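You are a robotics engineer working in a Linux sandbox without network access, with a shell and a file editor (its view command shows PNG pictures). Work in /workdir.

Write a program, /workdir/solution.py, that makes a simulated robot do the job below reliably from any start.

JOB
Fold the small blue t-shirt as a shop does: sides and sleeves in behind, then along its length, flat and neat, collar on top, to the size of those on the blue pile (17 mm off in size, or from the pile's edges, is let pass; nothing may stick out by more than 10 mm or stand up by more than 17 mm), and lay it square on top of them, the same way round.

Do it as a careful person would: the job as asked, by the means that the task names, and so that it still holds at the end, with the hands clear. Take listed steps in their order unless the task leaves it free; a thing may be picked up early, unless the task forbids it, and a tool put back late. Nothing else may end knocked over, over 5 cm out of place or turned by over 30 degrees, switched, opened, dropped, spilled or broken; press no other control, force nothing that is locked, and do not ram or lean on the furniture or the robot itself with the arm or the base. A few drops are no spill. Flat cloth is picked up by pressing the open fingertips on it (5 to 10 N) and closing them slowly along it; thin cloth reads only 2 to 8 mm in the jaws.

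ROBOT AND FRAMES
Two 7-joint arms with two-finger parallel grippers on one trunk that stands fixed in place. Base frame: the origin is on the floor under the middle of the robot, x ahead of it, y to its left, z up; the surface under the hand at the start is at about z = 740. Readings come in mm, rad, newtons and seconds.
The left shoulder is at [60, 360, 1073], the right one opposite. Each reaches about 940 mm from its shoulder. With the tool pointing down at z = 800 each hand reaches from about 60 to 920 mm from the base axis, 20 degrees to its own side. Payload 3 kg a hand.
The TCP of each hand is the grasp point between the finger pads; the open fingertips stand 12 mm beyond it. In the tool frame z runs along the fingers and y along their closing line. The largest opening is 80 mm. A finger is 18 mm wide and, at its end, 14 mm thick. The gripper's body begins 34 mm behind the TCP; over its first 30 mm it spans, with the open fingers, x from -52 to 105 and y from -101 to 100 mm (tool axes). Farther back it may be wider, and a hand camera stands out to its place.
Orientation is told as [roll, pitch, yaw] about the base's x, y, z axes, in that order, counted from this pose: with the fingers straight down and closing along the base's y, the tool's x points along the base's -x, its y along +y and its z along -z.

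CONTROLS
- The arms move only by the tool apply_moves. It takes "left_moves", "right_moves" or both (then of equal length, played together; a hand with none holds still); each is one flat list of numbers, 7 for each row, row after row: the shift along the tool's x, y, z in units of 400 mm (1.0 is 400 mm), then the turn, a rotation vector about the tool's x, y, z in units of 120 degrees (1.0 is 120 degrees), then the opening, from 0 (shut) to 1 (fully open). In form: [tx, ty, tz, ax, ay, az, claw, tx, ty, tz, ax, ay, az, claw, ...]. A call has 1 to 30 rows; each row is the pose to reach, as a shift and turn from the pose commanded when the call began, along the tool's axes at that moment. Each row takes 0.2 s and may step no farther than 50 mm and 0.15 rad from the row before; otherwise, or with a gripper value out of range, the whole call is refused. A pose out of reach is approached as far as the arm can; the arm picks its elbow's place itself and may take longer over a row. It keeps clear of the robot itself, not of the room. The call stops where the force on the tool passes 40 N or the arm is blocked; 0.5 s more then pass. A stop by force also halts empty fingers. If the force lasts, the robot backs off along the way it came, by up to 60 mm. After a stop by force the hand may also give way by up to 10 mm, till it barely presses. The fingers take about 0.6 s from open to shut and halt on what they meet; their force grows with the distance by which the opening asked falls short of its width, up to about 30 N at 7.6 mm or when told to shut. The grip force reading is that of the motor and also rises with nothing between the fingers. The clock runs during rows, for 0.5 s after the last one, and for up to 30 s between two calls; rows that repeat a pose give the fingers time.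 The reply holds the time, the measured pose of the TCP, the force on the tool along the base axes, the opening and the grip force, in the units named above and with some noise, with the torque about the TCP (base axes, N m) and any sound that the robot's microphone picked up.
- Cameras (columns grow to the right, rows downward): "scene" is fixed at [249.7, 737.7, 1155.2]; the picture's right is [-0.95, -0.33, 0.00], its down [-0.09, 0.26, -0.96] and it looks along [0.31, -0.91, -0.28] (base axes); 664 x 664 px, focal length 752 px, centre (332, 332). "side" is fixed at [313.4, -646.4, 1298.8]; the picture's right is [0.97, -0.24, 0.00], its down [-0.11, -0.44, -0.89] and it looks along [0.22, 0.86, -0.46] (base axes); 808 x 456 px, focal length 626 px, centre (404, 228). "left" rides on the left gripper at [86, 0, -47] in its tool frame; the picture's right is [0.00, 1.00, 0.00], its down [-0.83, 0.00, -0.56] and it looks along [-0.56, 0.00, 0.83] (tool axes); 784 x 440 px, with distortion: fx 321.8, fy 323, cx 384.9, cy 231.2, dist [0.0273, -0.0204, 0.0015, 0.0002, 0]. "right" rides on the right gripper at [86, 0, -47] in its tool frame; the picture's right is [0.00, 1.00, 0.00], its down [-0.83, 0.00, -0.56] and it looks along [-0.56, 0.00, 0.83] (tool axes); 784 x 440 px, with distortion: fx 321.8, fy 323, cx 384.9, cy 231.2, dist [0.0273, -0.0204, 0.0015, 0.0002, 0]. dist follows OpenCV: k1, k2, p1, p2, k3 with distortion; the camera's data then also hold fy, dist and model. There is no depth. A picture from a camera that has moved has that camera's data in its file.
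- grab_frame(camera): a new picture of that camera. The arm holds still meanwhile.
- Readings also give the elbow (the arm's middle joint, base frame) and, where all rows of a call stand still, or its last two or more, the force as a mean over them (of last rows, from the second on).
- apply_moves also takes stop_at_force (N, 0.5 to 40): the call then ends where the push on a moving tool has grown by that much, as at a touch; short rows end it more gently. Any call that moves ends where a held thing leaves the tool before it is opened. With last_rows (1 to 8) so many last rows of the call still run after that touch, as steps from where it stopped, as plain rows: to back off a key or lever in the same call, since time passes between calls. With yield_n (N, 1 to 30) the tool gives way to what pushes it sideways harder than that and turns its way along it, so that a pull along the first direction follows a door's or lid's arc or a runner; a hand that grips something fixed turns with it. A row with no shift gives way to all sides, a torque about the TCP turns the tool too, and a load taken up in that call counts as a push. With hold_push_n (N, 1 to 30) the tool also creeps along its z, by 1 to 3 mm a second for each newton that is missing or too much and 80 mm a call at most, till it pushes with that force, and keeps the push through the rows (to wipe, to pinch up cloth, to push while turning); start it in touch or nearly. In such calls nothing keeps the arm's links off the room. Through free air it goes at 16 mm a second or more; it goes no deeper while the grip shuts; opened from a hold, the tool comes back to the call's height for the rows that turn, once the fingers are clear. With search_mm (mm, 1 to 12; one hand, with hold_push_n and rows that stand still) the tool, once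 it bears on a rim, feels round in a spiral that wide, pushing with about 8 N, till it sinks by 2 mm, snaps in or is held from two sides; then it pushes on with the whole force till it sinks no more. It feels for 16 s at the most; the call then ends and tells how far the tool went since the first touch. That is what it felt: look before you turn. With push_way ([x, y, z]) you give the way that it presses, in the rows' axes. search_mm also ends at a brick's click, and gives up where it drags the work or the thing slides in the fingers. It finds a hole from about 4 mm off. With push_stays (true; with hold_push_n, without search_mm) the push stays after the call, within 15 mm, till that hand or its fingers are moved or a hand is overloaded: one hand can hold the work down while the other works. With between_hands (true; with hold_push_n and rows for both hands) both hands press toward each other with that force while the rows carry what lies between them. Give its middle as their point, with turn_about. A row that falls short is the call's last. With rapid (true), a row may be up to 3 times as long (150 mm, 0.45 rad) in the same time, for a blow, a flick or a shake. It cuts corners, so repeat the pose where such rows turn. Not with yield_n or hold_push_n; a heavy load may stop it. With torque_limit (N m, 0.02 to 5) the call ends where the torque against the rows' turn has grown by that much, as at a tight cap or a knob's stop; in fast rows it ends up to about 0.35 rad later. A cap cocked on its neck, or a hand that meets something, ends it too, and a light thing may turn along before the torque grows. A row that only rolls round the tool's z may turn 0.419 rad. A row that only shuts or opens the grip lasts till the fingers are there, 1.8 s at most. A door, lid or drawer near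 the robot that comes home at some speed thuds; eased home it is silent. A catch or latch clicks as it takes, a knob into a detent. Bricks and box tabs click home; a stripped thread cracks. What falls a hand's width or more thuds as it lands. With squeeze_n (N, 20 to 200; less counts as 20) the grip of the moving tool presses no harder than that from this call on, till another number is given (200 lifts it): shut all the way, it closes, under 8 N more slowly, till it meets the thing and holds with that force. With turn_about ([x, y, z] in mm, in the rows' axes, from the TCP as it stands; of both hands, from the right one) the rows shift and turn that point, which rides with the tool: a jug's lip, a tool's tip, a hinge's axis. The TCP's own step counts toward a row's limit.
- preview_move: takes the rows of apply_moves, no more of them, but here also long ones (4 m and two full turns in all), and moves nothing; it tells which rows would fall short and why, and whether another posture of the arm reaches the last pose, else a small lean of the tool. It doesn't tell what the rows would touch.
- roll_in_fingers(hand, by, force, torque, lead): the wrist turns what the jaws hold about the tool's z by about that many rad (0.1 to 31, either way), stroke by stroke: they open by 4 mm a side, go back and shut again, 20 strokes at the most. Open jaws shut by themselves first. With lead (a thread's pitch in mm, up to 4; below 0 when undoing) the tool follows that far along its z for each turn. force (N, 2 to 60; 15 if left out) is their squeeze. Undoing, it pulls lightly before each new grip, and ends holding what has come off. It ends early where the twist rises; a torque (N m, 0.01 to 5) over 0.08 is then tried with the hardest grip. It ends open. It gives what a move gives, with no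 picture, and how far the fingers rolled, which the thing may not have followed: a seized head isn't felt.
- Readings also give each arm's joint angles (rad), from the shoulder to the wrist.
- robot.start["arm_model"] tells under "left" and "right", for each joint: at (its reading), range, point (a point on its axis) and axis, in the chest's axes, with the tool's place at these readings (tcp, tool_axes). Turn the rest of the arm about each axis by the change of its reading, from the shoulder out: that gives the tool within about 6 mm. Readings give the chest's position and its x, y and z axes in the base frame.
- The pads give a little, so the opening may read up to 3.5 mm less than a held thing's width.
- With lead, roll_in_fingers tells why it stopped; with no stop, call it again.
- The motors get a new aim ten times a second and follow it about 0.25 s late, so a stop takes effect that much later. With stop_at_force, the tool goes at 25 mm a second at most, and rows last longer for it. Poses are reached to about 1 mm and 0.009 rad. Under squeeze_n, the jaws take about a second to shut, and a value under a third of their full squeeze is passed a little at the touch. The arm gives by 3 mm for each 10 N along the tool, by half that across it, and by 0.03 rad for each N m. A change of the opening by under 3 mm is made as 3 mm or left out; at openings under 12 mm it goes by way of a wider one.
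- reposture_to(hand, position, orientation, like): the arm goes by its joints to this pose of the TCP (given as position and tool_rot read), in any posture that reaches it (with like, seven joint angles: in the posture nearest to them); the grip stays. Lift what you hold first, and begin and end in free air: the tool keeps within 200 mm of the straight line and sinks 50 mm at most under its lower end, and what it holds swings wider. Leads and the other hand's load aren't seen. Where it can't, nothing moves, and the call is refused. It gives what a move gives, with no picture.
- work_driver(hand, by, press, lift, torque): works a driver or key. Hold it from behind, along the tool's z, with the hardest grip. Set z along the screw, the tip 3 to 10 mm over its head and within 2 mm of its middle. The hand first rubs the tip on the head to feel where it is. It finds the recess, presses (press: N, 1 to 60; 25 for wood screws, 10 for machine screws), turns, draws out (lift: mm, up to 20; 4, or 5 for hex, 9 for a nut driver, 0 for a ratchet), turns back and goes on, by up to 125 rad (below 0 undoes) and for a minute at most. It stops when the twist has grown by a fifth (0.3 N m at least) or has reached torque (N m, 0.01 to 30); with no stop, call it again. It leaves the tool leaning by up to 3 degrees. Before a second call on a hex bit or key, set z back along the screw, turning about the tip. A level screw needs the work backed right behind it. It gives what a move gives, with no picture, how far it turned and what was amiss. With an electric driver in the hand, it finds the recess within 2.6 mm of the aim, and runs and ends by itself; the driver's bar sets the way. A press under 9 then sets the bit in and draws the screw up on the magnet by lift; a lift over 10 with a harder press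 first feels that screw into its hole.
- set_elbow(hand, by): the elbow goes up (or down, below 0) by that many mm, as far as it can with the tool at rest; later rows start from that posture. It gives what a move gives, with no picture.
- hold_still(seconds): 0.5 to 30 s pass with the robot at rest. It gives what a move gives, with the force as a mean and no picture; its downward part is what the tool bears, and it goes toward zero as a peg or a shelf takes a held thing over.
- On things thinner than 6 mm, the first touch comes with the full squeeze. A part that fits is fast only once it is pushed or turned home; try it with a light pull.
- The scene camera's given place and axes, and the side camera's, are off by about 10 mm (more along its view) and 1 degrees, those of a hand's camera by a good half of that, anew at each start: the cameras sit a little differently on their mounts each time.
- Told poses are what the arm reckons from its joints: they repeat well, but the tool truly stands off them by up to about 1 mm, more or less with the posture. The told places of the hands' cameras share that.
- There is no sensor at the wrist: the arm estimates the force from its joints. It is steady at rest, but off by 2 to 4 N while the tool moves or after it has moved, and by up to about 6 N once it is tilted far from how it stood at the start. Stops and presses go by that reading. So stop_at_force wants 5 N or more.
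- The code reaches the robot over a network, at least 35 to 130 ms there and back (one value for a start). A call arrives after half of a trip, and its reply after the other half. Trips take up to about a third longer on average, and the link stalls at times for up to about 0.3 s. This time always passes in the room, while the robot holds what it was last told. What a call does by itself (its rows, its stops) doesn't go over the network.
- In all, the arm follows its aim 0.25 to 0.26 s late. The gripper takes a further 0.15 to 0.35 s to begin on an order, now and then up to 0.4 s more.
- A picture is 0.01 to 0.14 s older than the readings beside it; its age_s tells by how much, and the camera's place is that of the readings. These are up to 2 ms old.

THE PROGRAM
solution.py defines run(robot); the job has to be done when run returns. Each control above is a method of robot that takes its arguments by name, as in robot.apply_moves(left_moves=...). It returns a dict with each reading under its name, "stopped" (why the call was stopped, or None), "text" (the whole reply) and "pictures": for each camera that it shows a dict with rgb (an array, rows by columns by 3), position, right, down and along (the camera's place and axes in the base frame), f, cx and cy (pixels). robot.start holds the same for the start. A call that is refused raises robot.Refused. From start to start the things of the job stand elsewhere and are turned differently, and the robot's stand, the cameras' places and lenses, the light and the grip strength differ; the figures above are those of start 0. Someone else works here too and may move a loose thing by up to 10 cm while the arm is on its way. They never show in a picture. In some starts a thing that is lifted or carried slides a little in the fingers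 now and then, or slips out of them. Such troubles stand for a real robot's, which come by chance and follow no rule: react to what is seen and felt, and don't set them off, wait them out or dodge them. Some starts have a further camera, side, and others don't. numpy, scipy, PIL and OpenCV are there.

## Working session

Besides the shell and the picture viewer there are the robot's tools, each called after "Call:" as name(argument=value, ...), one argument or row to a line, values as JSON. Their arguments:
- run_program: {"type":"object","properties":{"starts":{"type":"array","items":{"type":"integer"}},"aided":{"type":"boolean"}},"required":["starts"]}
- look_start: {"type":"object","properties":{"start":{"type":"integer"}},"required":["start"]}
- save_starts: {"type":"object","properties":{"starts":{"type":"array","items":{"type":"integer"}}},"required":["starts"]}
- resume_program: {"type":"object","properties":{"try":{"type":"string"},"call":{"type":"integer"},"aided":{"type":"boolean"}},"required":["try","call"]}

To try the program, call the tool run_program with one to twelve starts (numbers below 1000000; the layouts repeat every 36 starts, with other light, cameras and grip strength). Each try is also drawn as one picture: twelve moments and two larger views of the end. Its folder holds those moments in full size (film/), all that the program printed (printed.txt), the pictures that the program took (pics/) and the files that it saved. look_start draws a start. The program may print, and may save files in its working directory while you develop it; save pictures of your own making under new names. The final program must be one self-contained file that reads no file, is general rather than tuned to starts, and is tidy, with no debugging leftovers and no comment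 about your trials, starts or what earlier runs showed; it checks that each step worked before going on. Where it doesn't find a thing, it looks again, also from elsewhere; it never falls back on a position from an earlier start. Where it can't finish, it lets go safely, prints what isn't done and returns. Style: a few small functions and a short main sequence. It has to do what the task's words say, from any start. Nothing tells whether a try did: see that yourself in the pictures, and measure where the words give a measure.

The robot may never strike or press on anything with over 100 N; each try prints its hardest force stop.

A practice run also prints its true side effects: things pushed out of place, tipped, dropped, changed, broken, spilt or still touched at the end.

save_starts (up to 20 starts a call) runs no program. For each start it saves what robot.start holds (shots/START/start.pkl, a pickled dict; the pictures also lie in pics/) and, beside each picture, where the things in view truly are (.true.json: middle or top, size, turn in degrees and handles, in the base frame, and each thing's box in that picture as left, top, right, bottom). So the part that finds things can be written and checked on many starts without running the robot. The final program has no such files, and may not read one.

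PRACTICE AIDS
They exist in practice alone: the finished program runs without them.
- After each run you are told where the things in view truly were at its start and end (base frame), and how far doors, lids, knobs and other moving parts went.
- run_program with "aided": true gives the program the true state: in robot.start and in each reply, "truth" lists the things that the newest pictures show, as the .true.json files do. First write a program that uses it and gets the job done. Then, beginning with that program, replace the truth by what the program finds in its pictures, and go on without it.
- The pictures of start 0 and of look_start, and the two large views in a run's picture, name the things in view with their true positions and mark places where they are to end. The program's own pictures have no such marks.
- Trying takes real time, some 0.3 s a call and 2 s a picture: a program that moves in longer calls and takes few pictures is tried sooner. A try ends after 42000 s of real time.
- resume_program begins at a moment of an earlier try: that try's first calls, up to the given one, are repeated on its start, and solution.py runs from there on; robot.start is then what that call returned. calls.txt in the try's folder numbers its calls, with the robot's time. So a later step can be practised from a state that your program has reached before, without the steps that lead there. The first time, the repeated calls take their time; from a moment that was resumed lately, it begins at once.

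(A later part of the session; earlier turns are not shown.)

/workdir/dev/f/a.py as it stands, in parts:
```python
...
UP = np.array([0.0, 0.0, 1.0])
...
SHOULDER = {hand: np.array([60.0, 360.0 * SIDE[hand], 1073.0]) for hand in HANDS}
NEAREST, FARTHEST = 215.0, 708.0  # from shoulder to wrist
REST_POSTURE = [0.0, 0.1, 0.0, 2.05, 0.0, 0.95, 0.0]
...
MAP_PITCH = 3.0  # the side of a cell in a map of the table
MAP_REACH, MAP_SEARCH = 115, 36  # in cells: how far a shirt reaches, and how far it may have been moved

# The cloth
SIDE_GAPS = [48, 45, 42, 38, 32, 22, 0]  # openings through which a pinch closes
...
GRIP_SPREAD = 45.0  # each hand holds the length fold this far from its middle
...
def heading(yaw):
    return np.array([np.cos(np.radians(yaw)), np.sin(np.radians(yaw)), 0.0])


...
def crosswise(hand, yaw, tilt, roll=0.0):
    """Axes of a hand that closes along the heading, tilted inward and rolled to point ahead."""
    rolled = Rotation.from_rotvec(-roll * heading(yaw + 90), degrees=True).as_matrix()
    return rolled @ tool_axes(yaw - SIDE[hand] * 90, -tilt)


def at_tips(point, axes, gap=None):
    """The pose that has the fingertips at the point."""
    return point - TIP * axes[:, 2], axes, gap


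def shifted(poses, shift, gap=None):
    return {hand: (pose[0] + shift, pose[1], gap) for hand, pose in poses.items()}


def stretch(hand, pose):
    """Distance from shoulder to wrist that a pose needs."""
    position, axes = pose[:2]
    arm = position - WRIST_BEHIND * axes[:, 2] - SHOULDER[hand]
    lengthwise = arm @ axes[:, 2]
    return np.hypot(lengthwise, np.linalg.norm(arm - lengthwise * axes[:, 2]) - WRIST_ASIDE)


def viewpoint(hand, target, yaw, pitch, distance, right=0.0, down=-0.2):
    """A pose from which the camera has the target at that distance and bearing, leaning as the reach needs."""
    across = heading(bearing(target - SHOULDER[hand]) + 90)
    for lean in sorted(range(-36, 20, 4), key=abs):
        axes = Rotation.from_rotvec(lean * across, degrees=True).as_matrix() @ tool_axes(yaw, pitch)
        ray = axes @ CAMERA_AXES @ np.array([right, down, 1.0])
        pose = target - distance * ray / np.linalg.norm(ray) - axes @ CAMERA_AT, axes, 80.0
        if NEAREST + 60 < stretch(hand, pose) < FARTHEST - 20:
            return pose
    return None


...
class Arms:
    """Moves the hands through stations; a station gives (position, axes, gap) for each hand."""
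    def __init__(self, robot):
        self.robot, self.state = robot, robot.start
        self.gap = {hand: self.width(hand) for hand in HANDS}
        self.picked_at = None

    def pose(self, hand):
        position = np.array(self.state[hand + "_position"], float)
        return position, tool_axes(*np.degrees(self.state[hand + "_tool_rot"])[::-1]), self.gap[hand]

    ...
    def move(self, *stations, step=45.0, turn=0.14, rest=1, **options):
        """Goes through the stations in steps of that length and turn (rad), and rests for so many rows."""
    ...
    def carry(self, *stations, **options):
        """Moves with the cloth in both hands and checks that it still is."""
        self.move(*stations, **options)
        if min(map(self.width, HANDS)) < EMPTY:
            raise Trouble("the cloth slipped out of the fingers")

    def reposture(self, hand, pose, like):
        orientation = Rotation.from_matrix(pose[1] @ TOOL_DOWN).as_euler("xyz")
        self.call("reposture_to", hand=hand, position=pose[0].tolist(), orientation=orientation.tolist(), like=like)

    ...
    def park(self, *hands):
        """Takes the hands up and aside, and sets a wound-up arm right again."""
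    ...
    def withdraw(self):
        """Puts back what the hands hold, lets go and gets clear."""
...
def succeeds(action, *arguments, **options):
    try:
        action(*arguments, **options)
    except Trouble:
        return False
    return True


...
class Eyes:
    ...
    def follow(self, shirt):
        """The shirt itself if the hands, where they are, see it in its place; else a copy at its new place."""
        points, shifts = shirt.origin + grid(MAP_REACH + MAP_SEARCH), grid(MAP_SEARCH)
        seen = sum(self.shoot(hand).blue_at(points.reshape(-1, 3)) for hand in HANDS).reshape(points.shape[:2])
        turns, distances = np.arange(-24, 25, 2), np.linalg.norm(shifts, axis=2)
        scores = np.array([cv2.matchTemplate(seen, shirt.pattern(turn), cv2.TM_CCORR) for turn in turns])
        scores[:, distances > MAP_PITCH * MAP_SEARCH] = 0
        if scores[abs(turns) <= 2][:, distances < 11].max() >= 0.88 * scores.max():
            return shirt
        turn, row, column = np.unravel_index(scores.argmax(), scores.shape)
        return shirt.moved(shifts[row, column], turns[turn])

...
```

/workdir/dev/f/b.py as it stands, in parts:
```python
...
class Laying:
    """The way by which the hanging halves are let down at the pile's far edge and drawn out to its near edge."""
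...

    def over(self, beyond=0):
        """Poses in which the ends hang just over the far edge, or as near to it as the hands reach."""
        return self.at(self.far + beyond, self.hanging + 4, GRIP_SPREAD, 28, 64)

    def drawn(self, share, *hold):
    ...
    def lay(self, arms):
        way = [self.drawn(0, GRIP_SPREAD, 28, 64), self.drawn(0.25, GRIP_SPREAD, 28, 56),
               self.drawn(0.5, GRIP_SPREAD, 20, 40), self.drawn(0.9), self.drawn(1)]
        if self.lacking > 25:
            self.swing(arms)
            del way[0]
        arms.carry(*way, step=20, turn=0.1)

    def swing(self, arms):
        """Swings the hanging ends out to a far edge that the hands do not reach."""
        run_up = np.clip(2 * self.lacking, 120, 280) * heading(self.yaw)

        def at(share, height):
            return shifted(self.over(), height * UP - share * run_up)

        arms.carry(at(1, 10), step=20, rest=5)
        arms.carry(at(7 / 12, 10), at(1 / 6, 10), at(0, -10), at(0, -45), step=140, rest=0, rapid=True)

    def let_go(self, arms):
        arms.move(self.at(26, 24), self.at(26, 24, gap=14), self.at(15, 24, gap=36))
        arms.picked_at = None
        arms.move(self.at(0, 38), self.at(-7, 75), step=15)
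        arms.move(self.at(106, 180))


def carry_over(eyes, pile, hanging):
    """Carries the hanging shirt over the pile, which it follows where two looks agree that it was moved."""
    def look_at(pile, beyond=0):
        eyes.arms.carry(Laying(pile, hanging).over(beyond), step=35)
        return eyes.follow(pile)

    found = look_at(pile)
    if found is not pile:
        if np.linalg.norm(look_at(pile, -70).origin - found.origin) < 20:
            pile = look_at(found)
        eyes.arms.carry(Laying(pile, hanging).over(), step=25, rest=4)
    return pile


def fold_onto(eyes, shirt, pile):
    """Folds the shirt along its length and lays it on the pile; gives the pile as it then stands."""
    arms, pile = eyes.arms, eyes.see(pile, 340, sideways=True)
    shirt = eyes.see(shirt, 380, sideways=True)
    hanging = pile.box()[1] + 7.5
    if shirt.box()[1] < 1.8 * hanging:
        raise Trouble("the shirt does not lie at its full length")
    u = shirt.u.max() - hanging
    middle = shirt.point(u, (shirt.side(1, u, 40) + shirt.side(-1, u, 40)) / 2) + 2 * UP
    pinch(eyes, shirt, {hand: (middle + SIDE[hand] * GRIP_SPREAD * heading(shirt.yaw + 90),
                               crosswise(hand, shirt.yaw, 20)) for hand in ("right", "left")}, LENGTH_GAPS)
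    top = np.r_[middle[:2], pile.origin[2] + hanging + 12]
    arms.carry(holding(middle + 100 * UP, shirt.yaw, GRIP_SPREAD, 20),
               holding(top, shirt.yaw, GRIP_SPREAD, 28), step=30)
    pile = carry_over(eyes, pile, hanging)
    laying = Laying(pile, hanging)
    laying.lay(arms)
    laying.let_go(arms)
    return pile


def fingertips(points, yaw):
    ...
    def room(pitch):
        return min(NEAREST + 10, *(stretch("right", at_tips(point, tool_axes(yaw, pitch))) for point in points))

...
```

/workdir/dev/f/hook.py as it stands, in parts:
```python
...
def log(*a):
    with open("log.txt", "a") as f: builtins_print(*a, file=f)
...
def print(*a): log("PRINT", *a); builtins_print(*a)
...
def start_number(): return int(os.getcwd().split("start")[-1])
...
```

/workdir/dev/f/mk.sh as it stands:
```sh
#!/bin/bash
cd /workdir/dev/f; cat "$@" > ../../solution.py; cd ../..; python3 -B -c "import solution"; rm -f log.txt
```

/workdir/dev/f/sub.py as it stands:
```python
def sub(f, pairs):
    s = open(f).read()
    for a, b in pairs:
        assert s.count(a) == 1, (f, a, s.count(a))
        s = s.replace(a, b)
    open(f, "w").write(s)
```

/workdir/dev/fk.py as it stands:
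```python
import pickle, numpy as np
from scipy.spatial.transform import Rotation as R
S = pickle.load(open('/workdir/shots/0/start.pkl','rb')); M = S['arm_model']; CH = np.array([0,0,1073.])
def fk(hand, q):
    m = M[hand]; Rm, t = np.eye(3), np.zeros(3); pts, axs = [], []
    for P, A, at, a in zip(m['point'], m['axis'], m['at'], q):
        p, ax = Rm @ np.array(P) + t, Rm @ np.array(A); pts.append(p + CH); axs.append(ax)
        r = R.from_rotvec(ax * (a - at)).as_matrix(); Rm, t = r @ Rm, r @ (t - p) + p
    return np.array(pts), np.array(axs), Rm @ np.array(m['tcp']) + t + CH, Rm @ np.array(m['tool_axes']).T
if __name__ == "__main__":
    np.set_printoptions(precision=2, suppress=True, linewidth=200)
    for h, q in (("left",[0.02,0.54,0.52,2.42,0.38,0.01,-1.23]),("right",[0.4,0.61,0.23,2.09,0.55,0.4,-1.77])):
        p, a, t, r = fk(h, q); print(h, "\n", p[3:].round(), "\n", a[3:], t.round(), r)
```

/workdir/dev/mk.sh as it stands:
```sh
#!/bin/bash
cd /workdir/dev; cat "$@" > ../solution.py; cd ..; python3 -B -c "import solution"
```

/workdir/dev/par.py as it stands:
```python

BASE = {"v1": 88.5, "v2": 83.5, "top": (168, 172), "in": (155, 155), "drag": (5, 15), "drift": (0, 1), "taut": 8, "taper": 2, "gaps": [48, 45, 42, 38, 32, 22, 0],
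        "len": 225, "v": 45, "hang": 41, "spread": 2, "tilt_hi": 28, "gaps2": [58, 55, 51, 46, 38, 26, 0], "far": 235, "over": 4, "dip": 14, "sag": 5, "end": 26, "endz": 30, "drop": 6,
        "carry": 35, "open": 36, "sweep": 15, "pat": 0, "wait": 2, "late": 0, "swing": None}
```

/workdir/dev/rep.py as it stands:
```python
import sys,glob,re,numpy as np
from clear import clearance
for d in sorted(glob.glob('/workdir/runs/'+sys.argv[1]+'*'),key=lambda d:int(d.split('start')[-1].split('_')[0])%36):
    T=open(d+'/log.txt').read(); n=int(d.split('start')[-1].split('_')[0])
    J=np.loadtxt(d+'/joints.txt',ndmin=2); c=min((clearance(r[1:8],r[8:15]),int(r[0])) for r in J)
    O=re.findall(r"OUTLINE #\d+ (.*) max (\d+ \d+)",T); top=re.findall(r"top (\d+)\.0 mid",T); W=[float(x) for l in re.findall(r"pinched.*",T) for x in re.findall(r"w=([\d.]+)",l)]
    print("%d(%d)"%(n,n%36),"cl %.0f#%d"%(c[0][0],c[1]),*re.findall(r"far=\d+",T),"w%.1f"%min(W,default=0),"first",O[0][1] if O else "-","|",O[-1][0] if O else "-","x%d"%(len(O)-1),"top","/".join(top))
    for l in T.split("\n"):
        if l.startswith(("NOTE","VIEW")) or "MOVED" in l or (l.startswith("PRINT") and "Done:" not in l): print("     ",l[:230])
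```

```bash
cd /workdir; for s in 746 782 749 785; do echo == $s; grep -E "calib|NOTE|VIEW" runs/031_start$s/log.txt | head -4 | cut -c1-200; awk '/pinched/{n++} n>=2' runs/031_start$s/log.txt | grep -vE "^SEE" | awk '{print} /PRINT/{exit}' | cut -c1-330; done; cd dev; python3 rep.py 031 | grep -E "^7"; cat clear.py | head -40
```

```text
== 746
calib right [-2.0, -2.1, -11.5, 0.4, -0.2, 0.2] [623.9, -102.4, 744.1]
calib left [-1.9, -3.1, -1.0, 0.0, -0.3, 0.2] [621.3, -102.3, 745.8]
NOTE #112 apply_moves ['left : row 10 (row 10: the arm would meet the other arm; short by 10.0 mm and 0.0 rad)']
VIEW #123 none [562. -86. 746.] 380.0
pinched  #84 t=132 rt=395 | l [ 368. -162.  755.] w=3.5 | r [ 746. -116.  755.] w=4.3
REPOSTURE right [-0.98, 1.07, 1.35, 2.2, -1.0, 0.84, -0.74]
FOLLOW #104 same best 579 here 579 else 481 at 0 0 0
LAG #106 pinch new {'rest': 6, 'hold_push_n': 7} {'left': [0.6, -2.8, -6.3], 'right': [-0.6, 2.1, -5.7]}
pinched  #107 t=179 rt=648 | l [553. -41. 759.] w=7.8 | r [ 564. -132.  758.] w=7.0
FOLLOW #111 same best 169 here 122 else 169 at 87 -108 4
NOTE #112 apply_moves ['left : row 10 (row 10: the arm would meet the other arm; short by 10.0 mm and 0.0 rad)']
PRINT fold_onto: a hand did not get where it was sent
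== 782
calib right [3.6, -2.5, 3.6, 0.1, -0.0, 0.1] [621.7, -102.8, 744.3]
calib left [3.0, 0.2, -5.1, -0.4, -0.1, -0.2] [622.7, -101.4, 745.4]
VIEW #46 cut [ 453. -432.  778.] 430
NOTE #112 apply_moves ['left : row 9 (row 9: the arm would meet the other arm; short by 4.0 mm and 0.0 rad)']
pinched  #84 t=130 rt=384 | l [ 364. -171.  754.] w=4.2 | r [ 738. -121.  755.] w=6.5
REPOSTURE right [-1.01, 1.04, 1.35, 2.24, -0.97, 0.83, -0.79]
FOLLOW #104 same best 534 here 534 else 452 at 3 0 0
LAG #106 pinch new {'rest': 6, 'hold_push_n': 7} {'left': [1.1, -3.6, -6.4], 'right': [0.1, 2.4, -5.3]}
pinched  #107 t=175 rt=612 | l [541. -49. 758.] w=6.8 | r [ 555. -139.  759.] w=7.6
FOLLOW #111 same best 178 here 147 else 178 at 96 -108 4
NOTE #112 apply_moves ['left : row 9 (row 9: the arm would meet the other arm; short by 4.0 mm and 0.0 rad)']
PRINT fold_onto: a hand did not get where it was sent
== 749
calib right [-4.0, 5.3, -0.3, 0.0, -0.0, 0.1] [662.7, 153.2, 743.8]
calib left [7.4, 2.6, -6.9, -0.2, 0.2, -0.1] [663.2, 154.3, 745.6]
VIEW #46 cut [ 476. -178.  778.] 430
NOTE #113 apply_moves ["stopped in row 18 (right hand): the arm was blocked (arm near the robot's body); the commanded pose is now the measured one"]
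pinched  #84 t=128 rt=355 | l [782. 151. 755.] w=4.2 | r [413.  68. 755.] w=4.2
REPOSTURE left [-0.13, 0.05, -0.07, 2.11, 0.0, 0.98, -0.2]
REPOSTURE right [-0.09, 0.98, 0.96, 1.6, -0.59, 0.8, -0.84]
FOLLOW #105 same best 620 here 620 else 473 at 0 0 0
LAG #107 pinch new {'rest': 6, 'hold_push_n': 7} {'left': [1.0, -2.5, -6.1], 'right': [0.6, 3.4, -5.7]}
pinched  #108 t=184 rt=596 | l [581. 208. 758.] w=8.7 | r [601. 120. 759.] w=7.4
LAG #109 carry fold_onto {'step': 30} {'left': [-0.3, 0.2, -2.8], 'right': [-0.6, -0.5, -5.7]}
FOLLOW #112 same best 451 here 451 else 276 at 0 0 2
NOTE #113 apply_moves ["stopped in row 18 (right hand): the arm was blocked (arm near the robot's body); the commanded pose is now the measured one"]
PRINT fold_onto: a move was stopped (stopped in row 18 (right hand): the arm was blocked (arm near the robot's body); the commanded pose is now the measured one)
== 785
calib right [-0.1, 3.7, -10.7, -0.4, 0.2, -0.1] [661.7, 153.3, 743.5]
calib left [-0.9, -6.7, 0.7, 0.1, -0.2, -0.1] [664.1, 153.4, 745.5]
VIEW #46 cut [ 475. -176.  778.] 430
pinched  #84 t=132 rt=395 | l [787. 146. 756.] w=3.6 | r [418.  74. 756.] w=3.2
REPOSTURE left [-0.21, 0.05, 0.0, 2.12, 0.0, 0.97, -0.21]
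REPOSTURE right [-0.09, 1.01, 0.97, 1.55, -0.62, 0.82, -0.81]
FOLLOW #105 same best 536 here 536 else 473 at -3 -3 0
LAG #107 pinch new {'rest': 6, 'hold_push_n': 7} {'left': [1.3, -3.0, -6.2], 'right': [-0.2, 3.6, -5.7]}
pinched  #108 t=190 rt=656 | l [597. 207. 759.] w=7.0 | r [615. 119. 758.] w=8.0
FOLLOW #112 same best 476 here 476 else 273 at 0 0 2
laid far=235 #113 t=202 rt=816 | l [ 410. -195.  824.] w=6.8 | r [ 374. -290.  824.] w=7.6
let go   #116 t=207 rt=861 | l [ 484. -223.  974.] w=35.8 | r [ 448. -320.  974.] w=35.8
PILE [465.7, -271.7, 774.6] 175.7 x 217.8 yaw -20.9
REPOSTURE right [-0.31, 0.05, 0.11, 2.11, -0.0, 0.97, -0.2]
patted   #122 t=237 rt=1067 | l [ 599.  470. 1028.] w=79.8 | r [ 439. -187.  909.] w=0.0
OUTLINE #125 L 87 85 86 87 85 R 89 93 99 101 103 near -117 far 113 max 87 103
PUSHED #127 [[14, -101], [63, -103]]
OUTLINE #130 L 87 86 86 87 85 R 89 92 96 97 100 near -117 far 113 max 88 100
PUSHED #132 [[41, -97], [79, -100]]
OUTLINE #135 L 87 86 86 87 85 R 89 92 95 94 97 near -117 far 113 max 88 97
PRINT Done: the shirt lies folded on the pile.
746(26) cl 69#36 w3.5 first - | - x-1 top 
782(26) cl 70#36 w4.2 first - | - x-1 top 
749(29) cl 43#19 w3.6 first - | - x-1 top 
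785(29) cl 53#108 far=235 w3.2 first 87 103 | L 87 86 86 87 85 R 89 92 95 94 97 near -117 far 113 x2 top 
import numpy as np, sys
exec(open('core.py').read()); exec(open('acts4.py').read()); exec(open('par.py').read())
from fk import fk, M
np.set_printoptions(precision=2, suppress=True, linewidth=200)
def spheres(hand, q):
    p, a, t, r = fk(hand, q)
    w = p[5]; f = a[4] * np.sign(a[4] @ (p[3] - w)); y = -SIDE[hand] * a[5]
    z7 = a[6] * np.sign(a[6] @ (p[6] - t))
    S = [(w + 82 * y, 48), (w + 78 * y + 70 * f, 36), (w + 65 * y + 140 * f, 36), (w + 20 * y + 220 * f, 62), (w + 300 * f, 62), (p[3], 85), (w, 58),
         (p[6] + 107 * z7, 50), (p[6] + 150 * z7, 45), (p[6] + 50 * z7, 48)]
    return S
def clearance(ql, qr):
    A, B = spheres("left", ql), spheres("right", qr)
    return min((np.linalg.norm(a - b) - ra - rb, i, j) for i, (a, ra) in enumerate(A) for j, (b, rb) in enumerate(B))
def ik(hand, pose, q0, fix=None):
    q = np.array(q0, float)
    for _ in range(60):
        p, a, t, r = fk(hand, q)
        e = np.r_[pose[0] - t, 300 * Rotation.from_matrix(pose[1] @ r.T).as_rotvec()]
        if np.linalg.norm(e) < 0.3: break
        J = np.array([np.r_[np.cross(ax, t - pt), 300 * ax] for pt, ax in zip(p, a)]).T
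        if fix is not None: J[:, fix] = 0
        d = J.T @ np.linalg.solve(J @ J.T + 25 * np.eye(6), e)
        q += d * min(1, 0.2 / abs(d).max())
    return q
if __name__ == "__main__":
    print("contact", clearance([0.02,0.54,0.52,2.42,0.38,0.01,-1.23], [0.4,0.61,0.23,2.09,0.55,0.4,-1.77]))
    print("down", clearance([0.03, 0.46, 0.52, 2.44, 0.51, 0.05, -1.32], [0.28, 0.57, 0.34, 2.12, 0.41, 0.41, -1.67]))
    print("lift1", clearance([0.0, 0.27, 0.55, 2.48, 0.52, 0.2, -1.27], [0.27, 0.43, 0.34, 2.15, 0.4, 0.52, -1.61]))
    print("lift2", clearance([-0.11, -0.17, 0.61, 2.46, 0.81, 0.62, -1.41], [0.14, 0.13, 0.41, 2.11, 0.57, 0.86, -1.67]))
    print("over", clearance([0.52, 0.71, 0.52, 1.4, -0.06, 0.7, -0.63], [-0.22, -0.08, 0.01, 2.31, 0.54, 1.12, -2.12]))
    print("lay", clearance([0.69, 0.71, 0.4, 1.64, -0.15, 0.54, -0.43], [-0.2, -0.16, 0.03, 2.74, 0.54, 0.72, -2.24]))
    print("down2", clearance([1.59, 0.74, -1.0, 2.32, 1.62, 0.75, -1.93], [-0.25, 0.79, 0.8, 2.12, -0.46, 0.43, -1.06]))
    print("down3", clearance([1.7, 0.88, -1.12, 2.32, 1.7, 0.89, -1.92], [-0.44, 0.98, 0.98, 2.08, -0.86, 0.56, -0.81]))
    for mid, yaw in (((513, 42, 748), 16.), ((513, 110, 748), 17.), ((500, 143, 748), 5.), ((570, -80, 748), 0.), ((470, -20, 748), 5.)):
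        mid = np.array(mid, float); print(mid, yaw)
        G = {h: at_tips(mid + SIDE[h] * 45 * heading(yaw + 90), carried(yaw, h, 20, 0)) for h in HANDS}
        Q = {}
        for h, q in (("left", [0.03, 0.46, 0.52, 2.44, 0.51, 0.05, -1.32]), ("right", [0.28, 0.57, 0.34, 2.12, 0.41, 0.41, -1.67])):
            Q[h] = []
```

```bash
cd /workdir/dev; cat fk.py | head -30; for s in 749 785 746 782; do echo == $s; awk '$1>=103 && $1<=114' ../runs/031_start$s/joints.txt | awk '{printf "%s L", $1; for(i=2;i<=15;i++){printf " %.2f", $i; if(i==8) printf "  R"}; print ""}'; done; grep -l "near the robot's body" ../runs/*/log.txt | tr '\n' ' '
```

```text
import pickle, numpy as np
from scipy.spatial.transform import Rotation as R
S = pickle.load(open('/workdir/shots/0/start.pkl','rb')); M = S['arm_model']; CH = np.array([0,0,1073.])
def fk(hand, q):
    m = M[hand]; Rm, t = np.eye(3), np.zeros(3); pts, axs = [], []
    for P, A, at, a in zip(m['point'], m['axis'], m['at'], q):
        p, ax = Rm @ np.array(P) + t, Rm @ np.array(A); pts.append(p + CH); axs.append(ax)
        r = R.from_rotvec(ax * (a - at)).as_matrix(); Rm, t = r @ Rm, r @ (t - p) + p
    return np.array(pts), np.array(axs), Rm @ np.array(m['tcp']) + t + CH, Rm @ np.array(m['tool_axes']).T
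if __name__ == "__main__":
    np.set_printoptions(precision=2, suppress=True, linewidth=200)
    for h, q in (("left",[0.02,0.54,0.52,2.42,0.38,0.01,-1.23]),("right",[0.4,0.61,0.23,2.09,0.55,0.4,-1.77])):
        p, a, t, r = fk(h, q); print(h, "\n", p[3:].round(), "\n", a[3:], t.round(), r)
== 749
103 L -0.03 0.38 0.29 2.32 0.61 0.36 -1.68  R -0.05 1.06 0.89 1.59 -0.63 0.71 -0.85
106 L -0.06 0.57 0.33 2.26 0.65 0.23 -1.77  R 0.01 1.16 0.80 1.53 -0.67 0.64 -0.86
107 L -0.06 0.59 0.33 2.25 0.65 0.22 -1.77  R 0.03 1.18 0.79 1.52 -0.67 0.63 -0.86
108 L -0.06 0.59 0.34 2.25 0.64 0.21 -1.77  R 0.04 1.18 0.79 1.51 -0.67 0.63 -0.86
109 L -0.12 -0.03 0.30 2.30 0.67 0.78 -1.64  R -0.24 0.85 1.14 1.62 -0.41 0.89 -0.92
110 L 0.54 1.00 0.45 0.84 0.19 1.12 -1.25  R -1.78 0.82 1.68 2.40 -0.36 0.72 -1.07
113 L 0.59 0.67 0.39 1.89 0.15 0.45 -1.18  R -1.58 0.39 1.36 2.98 -0.56 0.05 -0.88
114 L -0.11 0.57 0.38 2.27 0.56 0.22 -1.69  R 0.05 1.13 0.75 1.53 -0.58 0.61 -0.90
== 785
103 L -0.04 0.42 0.29 2.25 0.56 0.40 -1.68  R -0.05 1.09 0.89 1.54 -0.66 0.74 -0.83
106 L -0.05 0.60 0.31 2.21 0.57 0.27 -1.74  R 0.01 1.20 0.82 1.48 -0.69 0.65 -0.85
107 L -0.04 0.62 0.31 2.19 0.57 0.26 -1.73  R 0.02 1.21 0.81 1.46 -0.69 0.65 -0.85
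108 L -0.05 0.62 0.32 2.20 0.57 0.25 -1.73  R 0.03 1.21 0.81 1.46 -0.69 0.65 -0.84
109 L -0.15 0.03 0.32 2.23 0.64 0.81 -1.64  R -0.23 0.89 1.15 1.57 -0.45 0.90 -0.89
110 L 0.55 0.99 0.45 0.84 0.15 1.13 -1.22  R -1.79 0.81 1.70 2.39 -0.40 0.75 -1.04
113 L 0.58 0.67 0.41 1.94 0.13 0.40 -1.17  R -1.52 0.39 1.32 3.00 -0.50 0.04 -0.93
114 L 0.58 0.66 0.42 1.98 0.14 0.36 -1.17  R -1.52 0.42 1.30 3.00 -0.49 0.09 -0.93
== 746
105 L 0.41 0.72 0.27 2.00 0.39 0.22 -1.23  R -0.82 1.20 1.06 2.12 -1.21 0.67 -0.70
106 L 0.42 0.74 0.27 1.99 0.38 0.22 -1.23  R -0.81 1.20 1.05 2.11 -1.22 0.66 -0.69
107 L 0.41 0.74 0.27 1.99 0.38 0.22 -1.22  R -0.80 1.20 1.04 2.11 -1.22 0.66 -0.69
108 L 0.28 0.20 0.36 2.08 0.52 0.61 -1.21  R -1.14 1.10 1.64 2.18 -0.78 1.00 -0.82
109 L 1.43 1.41 -0.98 0.79 0.18 0.02 -0.37  R -1.92 1.43 1.62 2.01 -0.50 1.39 -1.92
112 L 1.92 1.38 -1.21 1.19 0.31 0.06 -0.26  R -2.46 1.41 1.72 2.31 -0.42 1.57 -2.05
113 L 0.46 0.71 0.23 1.99 0.47 0.24 -1.29  R -0.62 0.92 0.86 2.17 -0.81 0.43 -0.91
114 L 0.46 0.70 0.23 1.99 0.47 0.24 -1.28  R -0.62 0.92 0.87 2.17 -0.81 0.43 -0.91
== 782
105 L 0.38 0.72 0.32 2.03 0.27 0.18 -1.09  R -0.83 1.16 1.04 2.15 -1.18 0.64 -0.75
106 L 0.39 0.74 0.31 2.02 0.27 0.17 -1.09  R -0.81 1.16 1.03 2.15 -1.18 0.63 -0.74
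107 L 0.39 0.75 0.32 2.02 0.27 0.16 -1.09  R -0.81 1.16 1.03 2.15 -1.18 0.62 -0.74
108 L 0.19 0.19 0.48 2.11 0.48 0.56 -1.14  R -1.17 1.05 1.64 2.21 -0.72 0.98 -0.88
109 L 1.41 1.39 -0.95 0.77 0.03 0.03 -0.24  R -1.91 1.45 1.64 2.00 -0.52 1.41 -1.90
112 L 1.89 1.34 -1.18 1.18 0.07 0.05 -0.07  R -2.42 1.44 1.71 2.30 -0.44 1.57 -2.03
113 L 0.42 0.71 0.29 2.02 0.33 0.18 -1.12  R -0.68 0.95 0.91 2.19 -0.88 0.47 -0.90
114 L 0.42 0.71 0.29 2.03 0.33 0.18 -1.12  R -0.68 0.94 0.92 2.19 -0.87 0.47 -0.90
../runs/011_start1/log.txt ../runs/023_start612/log.txt ../runs/031_start749/log.txt 
```

View /workdir/runs/031_start749/film.png

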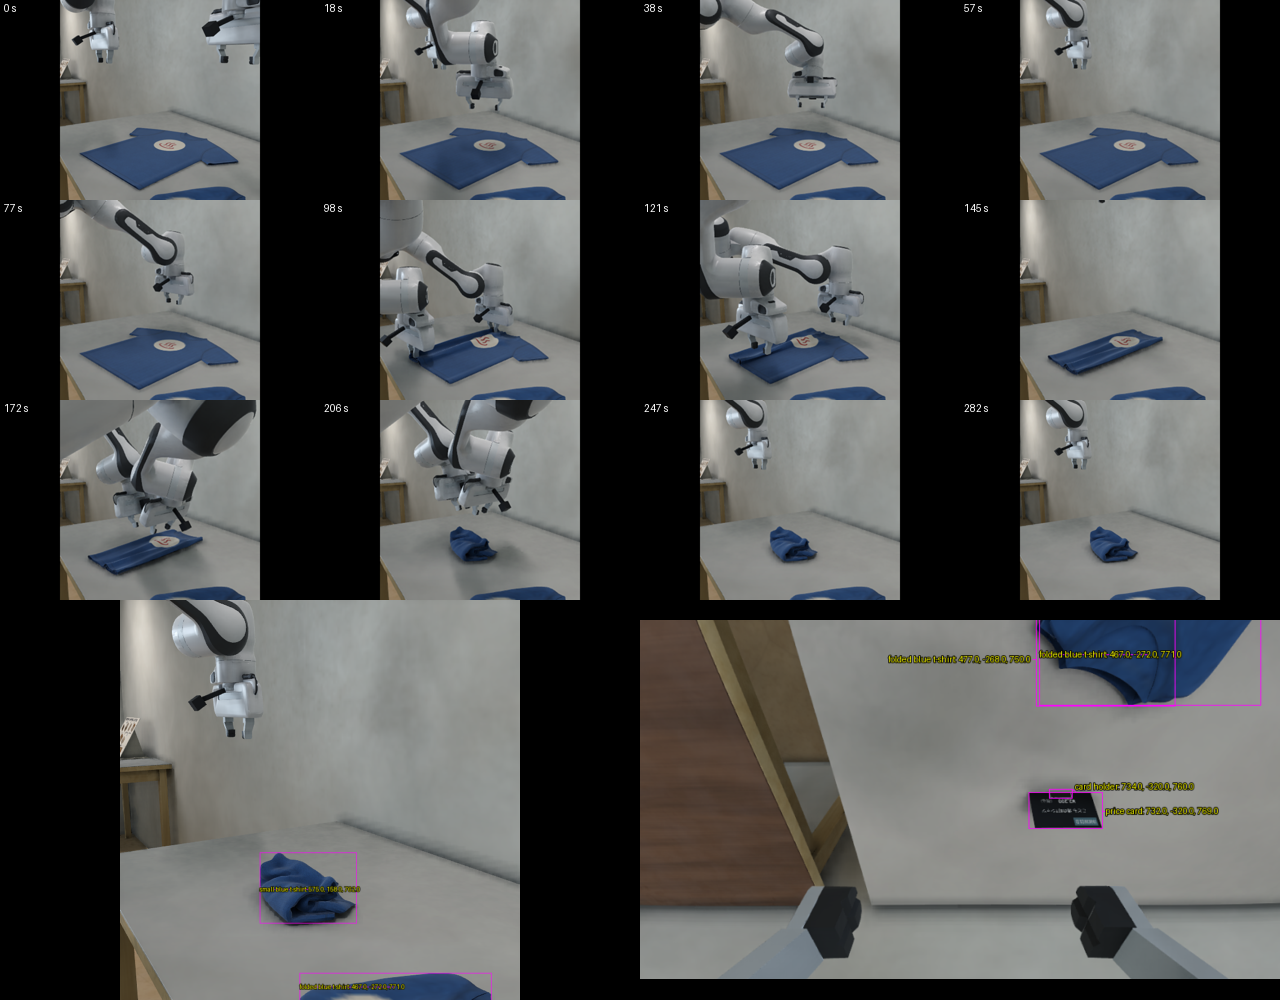

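```bash
cd /workdir/dev; cat > /tmp/r4.py <<'E'
import sys, glob, re, numpy as np
sys.path.insert(0, "/workdir/dev")
from fk import fk
np.set_printoptions(precision=2, suppress=True, linewidth=200)
print(np.array(__import__("fk").M["right"]["range"]).round(2).tolist())
R = []
for d in sorted(glob.glob("/workdir/runs/02[3-9]*") + glob.glob("/workdir/runs/03*")):
    try: J = np.loadtxt(d + "/joints.txt", ndmin=2); T = open(d + "/log.txt").read()
    except Exception: continue
    blocked = [int(x) for x in re.findall(r"NOTE #(\d+).*near the robot's body", T)]
    laid = [int(x) for x in re.findall(r"laid far=\d+ #(\d+)", T)]
    for r in J:
        if int(r[0]) in blocked + laid:
            p, a, t, _ = fk("right", r[8:15]); w = p[5] - [60, -360, 1073]
            R.append((np.linalg.norm(w), d[-12:], int(r[0]), "BLOCKED" if int(r[0]) in blocked else "", r[8:15], w.round(), (p[3] - [60, -360, 1073]).round(), t.round()))
R.sort(key=lambda r: r[0])
for i, r in enumerate(R):
    if i < 16 or r[3]: print("%.0f" % r[0], *r[1:])
E
python3 /tmp/r4.py; grep -h "near the robot's body" ../runs/011_start1/log.txt ../runs/023_start612/log.txt | cut -c1-200
```

```text
[[-2.86, 2.86], [-1.73, 1.73], [-2.86, 2.86], [0.1, 3.04], [-2.86, 2.86], [-0.58, 3.12], [-3.65, 2.08]]
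221 023_start615 115  [-2.17  0.53  1.62  3.01 -0.43  0.52 -1.23] [197. -91. -41.] [ -20. -175.  275.] [ 320. -368.  832.]
222 024_start649 115  [-1.75  0.39  1.35  3.01 -0.44  0.07 -1.02] [203. -60. -67.] [  55. -149.  286.] [ 375. -354.  823.]
222 024_start666 116  [-1.84  0.39  1.49  3.01 -0.21  0.19 -1.44] [208. -54. -56.] [  45. -143.  290.] [ 364. -355.  822.]
223 023_start613 110  [-1.72  0.4   1.3   3.   -0.47  0.07 -1.03] [202. -63. -71.] [  58. -153.  283.] [ 374. -353.  819.]
225 024_start651 116  [-2.08  0.55  1.49  3.   -0.54  0.49 -1.18] [196. -95. -54.] [ -10. -188.  267.] [ 320. -368.  821.]
225 027_start687 112  [-2.1   0.55  1.51  3.   -0.54  0.51 -1.18] [195. -98. -52.] [ -16. -188.  266.] [ 319. -371.  823.]
225 031_start785 113  [-1.52  0.39  1.32  3.   -0.5   0.04 -0.93] [213. -21. -69.] [  86. -135.  285.] [ 374. -290.  825.]
226 027_start685 111  [-1.72  0.41  1.3   3.   -0.51  0.07 -0.98] [205. -65. -70.] [  57. -155.  282.] [ 378. -353.  822.]
227 029_start759 114  [-2.08  0.56  1.48  2.99 -0.55  0.5  -1.18] [197. -98. -54.] [ -13. -192.  264.] [ 321. -371.  822.]
228 023_start630 113  [-1.81  0.43  1.4   2.99 -0.47  0.2  -1.25] [209. -66. -63.] [  44. -161.  281.] [ 364. -351.  821.]
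228 027_start702 112  [-1.83  0.44  1.4   2.99 -0.49  0.21 -1.24] [208. -68. -62.] [  40. -164.  280.] [ 364. -352.  822.]
228 028_start721 140  [-2.19  0.59  1.43  2.99 -0.56  0.46 -0.96] [ 181. -126.  -60.] [ -41. -199.  256.] [ 327. -404.  822.]
229 023_start619 113  [-2.41  0.47  1.52  2.99 -0.53  0.45 -1.84] [ 158. -158.  -50.] [ -54. -159.  280.] [ 305. -474.  820.]
229 028_start723 145  [-2.09  0.52  1.53  2.99 -0.46  0.51 -1.24] [203. -94. -48.] [  -7. -180.  273.] [ 324. -372.  825.]
229 027_start691 112  [-2.45  0.5   1.53  2.98 -0.58  0.48 -1.81] [ 155. -162.  -49.] [ -67. -163.  275.] [ 303. -474.  823.]
232 031_start749 113 BLOCKED [-1.58  0.39  1.36  2.98 -0.56  0.05 -0.88] [221. -27. -64.] [  79. -136.  286.] [ 387. -295.  834.]
248 023_start612 118 BLOCKED [-2.05  0.17  1.45  2.93 -0.7   0.26 -0.34] [ 206. -130.  -46.] [ 44. -92. 310.] [ 351. -482.  819.]
SHORT 50 ["left hand out of reach, approached as far as the arm can: row 4 (row 4: the arm would meet the robot's body; short by 6.0 mm and 0.0 rad)", 'stops so far: 1', "stopped in row 4 (left hand):
NOTE #118 apply_moves ["stopped in row 29 (right hand): the arm was blocked (arm near the robot's body); the commanded pose is now the measured one"]
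PRINT neaten: a move was stopped (stopped in row 29 (right hand): the arm was blocked (arm near the robot's body); the commanded pose is now the measured one)
```

```bash
cd /workdir/dev/f; cat > t_near.py <<'E'


def run(robot):
    arms = Arms(robot); arms.park("left")
    like = [-1.78, 0.82, 1.68, 2.40, -0.36, 0.72, -1.07]
    for y, yaw in ((-290, -21), (-370, -21), (-470, 5), (-300, 20)):
        for roll in (0, -20):
            for step in (20, 8):
                end = np.array([330., y, 812])
                P = lambda u, h, r=roll: at_tips(end + u * heading(yaw) + h * UP, crosswise("right", yaw, 20, r), 0.0)
                arms.reposture("right", P(250, 190, 0), like)
                try:
                    arms.move({"right": P(140, 70)}, {"right": P(60, 0)}, {"right": P(-70, 0)}, step=step, turn=0.1); why = "ok"
                except Trouble as t: why = str(t)[:12]
                note = [l[:150] for l in arms.state["text"].split("\n") if "row" in l]
                p = arms.pose("right")
                print(y, yaw, roll, step, why, "x %.0f stretch %.0f" % (p[0][0], stretch("right", p)), np.round(arms.state["right_joint angles"], 2).tolist(), [n.split("arm can")[-1].replace("the arm ", "")[:75] for n in note])
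                succeeds(arms.move, {"right": P(200, 120)})
E
./mk.sh a.py b.py t_near.py
```

```text
(no output)
```

Call:
run_program(
  starts=[746],
  aided=true,
)

```text
start 746: the program ran to its end; ended at 226 s after 57 calls; force stops 0; side effects: none; picture: runs/032_start746/film.png
truly, at the start (base frame, mm): small blue t-shirt middle [569.0, -108.0, 742.0], its own corners (two of the hem, then the upper outer ends) [[319.0, 29.0, 742.0], [360.0, -302.0, 742.0], [714.0, -344.0, 743.0], [652.0, 156.0, 743.0]], the middle of its top edge [770.0, -83.0, 742.0], 100% lying open; folded blue t-shirt middle [493.0, -517.0, 771.0], turned -81.0 degrees; folded blue t-shirt middle [504.0, -506.0, 750.0], turned -83.0 degrees; price card middle [732.0, -520.0, 769.0], turned -90.0 degrees; card holder middle [734.0, -520.0, 760.0], turned -90.0 degrees
truly, at the end (base frame, mm): small blue t-shirt middle [569.0, -108.0, 742.0], its own corners (two of the hem, then the upper outer ends) [[319.0, 29.0, 742.0], [360.0, -302.0, 742.0], [714.0, -344.0, 743.0], [652.0, 156.0, 743.0]], the middle of its top edge [770.0, -83.0, 742.0], 100% lying open; folded blue t-shirt middle [493.0, -517.0, 771.0], turned -81.0 degrees; folded blue t-shirt middle [504.0, -506.0, 750.0], turned -83.0 degrees; price card middle [732.0, -520.0, 769.0], turned -90.0 degrees; card holder middle [734.0, -520.0, 760.0], turned -90.0 degrees
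-290 -21 0 20 a hand did n x 283 stretch 130 [-1.58, 0.28, 2.0, 3.01, 1.97, -0.0, -2.77] [": row 22 (row 22: would meet the robot's body; short by 21.0 mm and 0.0 rad"]
-290 -21 0 8 a hand did n x 283 stretch 130 [-1.57, 0.27, 2.0, 3.0, 1.99, -0.0, -2.78] [": row 20 (row 20: would meet the robot's body; short by 6.0 mm and 0.0 rad)"]
-290 -21 -20 20 a hand did n x 293 stretch 190 [-2.66, 0.12, 2.86, 3.03, 0.98, 0.54, -1.88] [': row 21 (row 21: joint 3, 4 at its end (1 is at the shoulder); short by 8.']
-290 -21 -20 8 ok x 272 stretch 171 [-1.04, -0.91, 1.53, 3.04, 1.57, 1.39, -2.1] [': row 22 (row 22: joint 4 at its end (1 is at the shoulder); short by 7.0 m']
-370 -21 0 20 a hand did n x 326 stretch 173 [-2.84, 0.12, 2.84, 3.03, 1.31, 0.3, -2.48] [': row 19 (row 19: joint 1, 3, 4 at its end (1 is at the shoulder); short by']
-370 -21 0 8 a hand did n x 327 stretch 175 [-2.86, 0.12, 2.85, 3.03, 1.26, 0.3, -2.44] [': row 14 (row 14: joint 1, 3, 4 at its end (1 is at the shoulder); short by']
-370 -21 -20 20 a hand did n x 292 stretch 203 [-2.85, 0.14, 2.67, 3.03, 0.66, 0.61, -1.93] [': row 21 (row 21: joint 1, 4 at its end (1 is at the shoulder); short by 7.']
-370 -21 -20 8 ok x 268 stretch 177 [-1.32, -0.59, 1.4, 3.04, 1.28, 1.1, -2.3] []
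-470 5 0 20 ok x 260 stretch 198 [-1.61, -0.29, 1.13, 3.01, 0.93, 0.71, -3.03] []
-470 5 0 8 ok x 260 stretch 198 [-1.6, -0.29, 1.13, 3.01, 0.94, 0.71, -3.04] []
-470 5 -20 20 ok x 265 stretch 257 [-2.33, 0.69, 1.48, 2.84, -0.81, 1.03, -1.58] []
-470 5 -20 8 ok x 264 stretch 255 [-2.34, 0.69, 1.47, 2.85, -0.82, 1.02, -1.58] []
-300 20 0 20 a hand did n x 289 stretch 172 [-1.1, -0.77, 1.46, 3.04, 1.46, 1.12, -2.93] [': row 21 (row 21: joint 4 at its end (1 is at the shoulder); short by 6.0 m']
-300 20 0 8 a hand did n x 288 stretch 172 [-1.13, -1.03, 1.56, 3.03, 1.57, 1.37, -2.95] [': row 20 (row 20: joint 4 at its end (1 is at the shoulder); short by 8.0 m']
-300 20 -20 20 ok x 268 stretch 218 [-1.93, 0.52, 1.62, 2.99, -0.55, 0.78, -1.51] []
-300 20 -20 8 ok x 270 stretch 218 [-1.92, 0.48, 1.64, 3.0, -0.5, 0.74, -1.55] []
```

```bash
cd /workdir; for d in runs/02[7-9]* runs/031*; do awk -v d=${d#runs/} '/pinched/{n++} /FOLLOW/&&n>=3{s=s" ["$3" "$5"/"$7"/"$9" "$11","$12"]"} /laid/{f=$2} END{if(s)print d, f, s}' $d/log.txt; done | sed 's/_start/\//' | sort -t'[' -k2 | cut -c1-170; echo; cat runs/02[7-9]*/log.txt | grep FOLLOW | awk '$5>400{print $5}' | sort -n | sed -n '1p;$p'; cat dev/f/t_move.py
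```

```text
027/698   [MOVED 217/187/217 105,114] [MOVED 168/37/168 114,60] [MOVED 226/6/226 69,108]
028/721 far=222  [MOVED 297/-2/297 51,63] [MOVED 287/202/195 0,0]
028/723 far=235  [MOVED 365/178/365 -69,30] [same 482/482/291 0,0]
028/725 far=236  [MOVED 469/338/443 -15,-15] [same 348/348/221 0,0]
028/724 far=234  [MOVED 571/3/571 0,-90] [same 389/389/278 0,0]
028/722 far=235  [MOVED 600/83/600 -18,30] [same 415/415/235 0,0]
028/720 far=235  [MOVED 655/91/655 -60,-51] [same 530/530/298 0,0]
029/775 far=219  [same 160/159/124 0,6]
031/746   [same 169/122/169 87,-108]
031/782   [same 178/147/178 96,-108]
029/765 far=214  [same 179/179/117 0,0]
027/693 far=214  [same 200/200/138 0,0]
029/698 far=172  [same 227/227/158 -3,0]
027/685 far=235  [same 325/325/203 0,0]
027/702 far=235  [same 365/365/221 0,0]
027/692 far=235  [same 392/392/228 0,0]
029/768 far=235  [same 405/405/283 -3,0]
028/728 far=234  [same 410/410/260 3,-3]
027/687 far=235  [same 414/414/249 0,0]
027/696 far=235  [same 422/422/275 0,0]
029/771 far=235  [same 424/424/295 0,0]
027/690 far=236  [same 430/430/272 0,0]
029/759 far=236  [same 433/433/272 0,0]
027/691 far=234  [same 441/441/257 3,0]
029/727 far=235  [same 444/444/274 0,0]
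031/749   [same 451/451/276 0,0]
031/785 far=235  [same 476/476/273 0,0]
029/773 far=235  [same 487/487/287 0,0]
029/756 far=235  [same 509/509/297 0,0]
027/684 far=235  [same 511/511/294 0,0]
027/689 far=236  [same 513/513/276 0,-3]
028/726 far=236  [same 518/518/282 0,-3]
029/762 far=236  [same 520/520/308 0,0]
027/701 far=234  [same 532/532/299 0,0]

405
694


# faults put in on purpose, to exercise the recovery paths
def case(): return (start_number() - 720) % 36
_carry_over = carry_over
def carry_over(eyes, pile, hanging):
    if case() > 5: return _carry_over(eyes, pile, hanging)
    shift, turn = [((60, 50, 0), 8), ((-50, -60, 0), -10), ((20, -30, 0), 0), ((70, -30, 0), 5), ((0, 90, 0), 0), ((14, 14, 0), 0)][case()]
    found = _carry_over(eyes, pile.moved(np.array(shift, float), turn), hanging)
    log("PRINT prior off", shift, turn, "left", (found.origin - pile.origin).round(1), round(found.yaw - pile.yaw, 1))
    return found
ONCE = set()
_see = Eyes.see
def see(self, shirt, *a, **k):
    r = _see(self, shirt, *a, **k); caller = sys._getframe(1).f_code.co_name
    if case() < 6 and caller in ("fold_side", "fold_onto") and not r.folded and caller not in ONCE:
        ONCE.add(caller); shift = np.array([(40, 30, 0), (-25, 0, 0), (0, -20, 0)][case() % 3], float); log("PRINT shirt prior off", shift); return r.moved(shift)
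    return r
Eyes.see = see
_carry = Arms.carry; COUNT = [0]
def carry(self, *s, **k):
    _carry(self, *s, **k); COUNT[0] += 1
    at, hand = {6: (1, None), 7: (4, None), 8: (7, None), 9: (2, "left"), 10: (5, "right"), 11: (8, "left")}.get(case(), (0, None))
    if COUNT[0] == at:
        log("PRINT fault at", at, hand)
        if hand: self.move({hand: (None, None, 25.0)}, rest=3); self.move({hand: (None, None, 0.0)}, rest=3)
        raise Trouble("the cloth slipped out of the fingers")
Arms.carry = carry
```

```bash
cd /workdir/dev/f; sed -i 's/picked_at/put_down_at/g' a.py b.py; python3 -B - <<'E'
from sub import sub
sub("a.py", [
("NEAREST, FARTHEST = 215.0, 708.0", "NEAREST, FARTHEST = 250.0, 708.0"),
("if NEAREST + 60 < stretch", "if NEAREST + 25 < stretch"),
("""        if scores[abs(turns) <= 2][:, distances < 11].max() >= 0.88 * scores.max():
""", """        in_place = scores[abs(turns) <= 2][:, distances < 11].max()
        if in_place >= 0.88 * scores.max() or scores.max() < CLEAR_MATCH:
"""),
("""        \"\"\"The shirt itself if the hands, where they are, see it in its place; else a copy at its new place.\"\"\"
""", """        \"\"\"A copy of the shirt at its new place if the hands, where they are, see it moved; else the shirt itself.\"\"\"
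"""),
("""how far it may have been moved
""", """how far it may have been moved
CLEAR_MATCH = 260  # a shirt that scores less in a map is mostly hidden
"""),
])
sub("b.py", [
("""    def over(self, beyond=0):
        \"\"\"Poses in which the ends hang just over the far edge, or as near to it as the hands reach.\"\"\"
        return self.at(self.far + beyond, self.hanging + 4, GRIP_SPREAD, 28, 64)
""", """    def over(self, back=0, higher=0):
        \"\"\"Poses in which the ends hang just over the far edge, or as near to it as the hands reach.\"\"\"
        poses = self.at(self.far, self.hanging + 4, GRIP_SPREAD, 28, 64)
        return shifted(poses, higher * UP - back * heading(self.yaw))
"""),
("""        run_up = np.clip(2 * self.lacking, 120, 280) * heading(self.yaw)

        def at(share, height):
            return shifted(self.over(), height * UP - share * run_up)

        arms.carry(at(1, 10), step=20, rest=5)
        arms.carry(at(7 / 12, 10), at(1 / 6, 10), at(0, -10), at(0, -45), step=140, rest=0, rapid=True)
""", """        run_up = np.clip(2 * self.lacking, 120, 280)
        arms.carry(self.over(run_up, 10), step=20, rest=5)
        arms.carry(self.over(0.58 * run_up, 10), self.over(0.17 * run_up, 10), self.over(0, -10), self.over(0, -45),
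                   step=140, rest=0, rapid=True)
"""),
("""        arms.carry(*way, step=20, turn=0.1)
""", """        if not succeeds(arms.carry, *way, step=20, turn=0.1):
            arms.carry(way[-1], step=10)
        arms.put_down_at = arms.poses()
"""),
("""    def look_at(pile, beyond=0):
        eyes.arms.carry(Laying(pile, hanging).over(beyond), step=35)
""", """    def look_at(pile, back=0):
        eyes.arms.carry(Laying(pile, hanging).over(back), step=35)
"""),
("look_at(pile, -70)", "look_at(pile, 70)"),
("""    laying.let_go(arms)
""", """    if not succeeds(laying.let_go, arms):
        arms.withdraw()
"""),
("return min(NEAREST + 10, *(stretch", "return min(NEAREST, *(stretch"),
])
E
sed -i 's/round(l.far)/XX/' hook.py; cat > t_far.py <<'E'


_init = Laying.__init__
def init(self, pile, hanging):
    _init(self, pile, hanging); k = (start_number() - 720) // 36
    if start_number() % 36 == 26:
        if k == 4: self.far -= 28; self.lacking += 28
        if k == 5: self.lacking *= 1.2
Laying.__init__ = init
E
awk 'length > 120 {print FILENAME": "FNR": "length}' a.py b.py; ./mk.sh a.py b.py hook.py t_far.py; python3 -c "print([26+720+36*k for k in range(6)])"
```

```text
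[746, 782, 818, 854, 890, 926]
```

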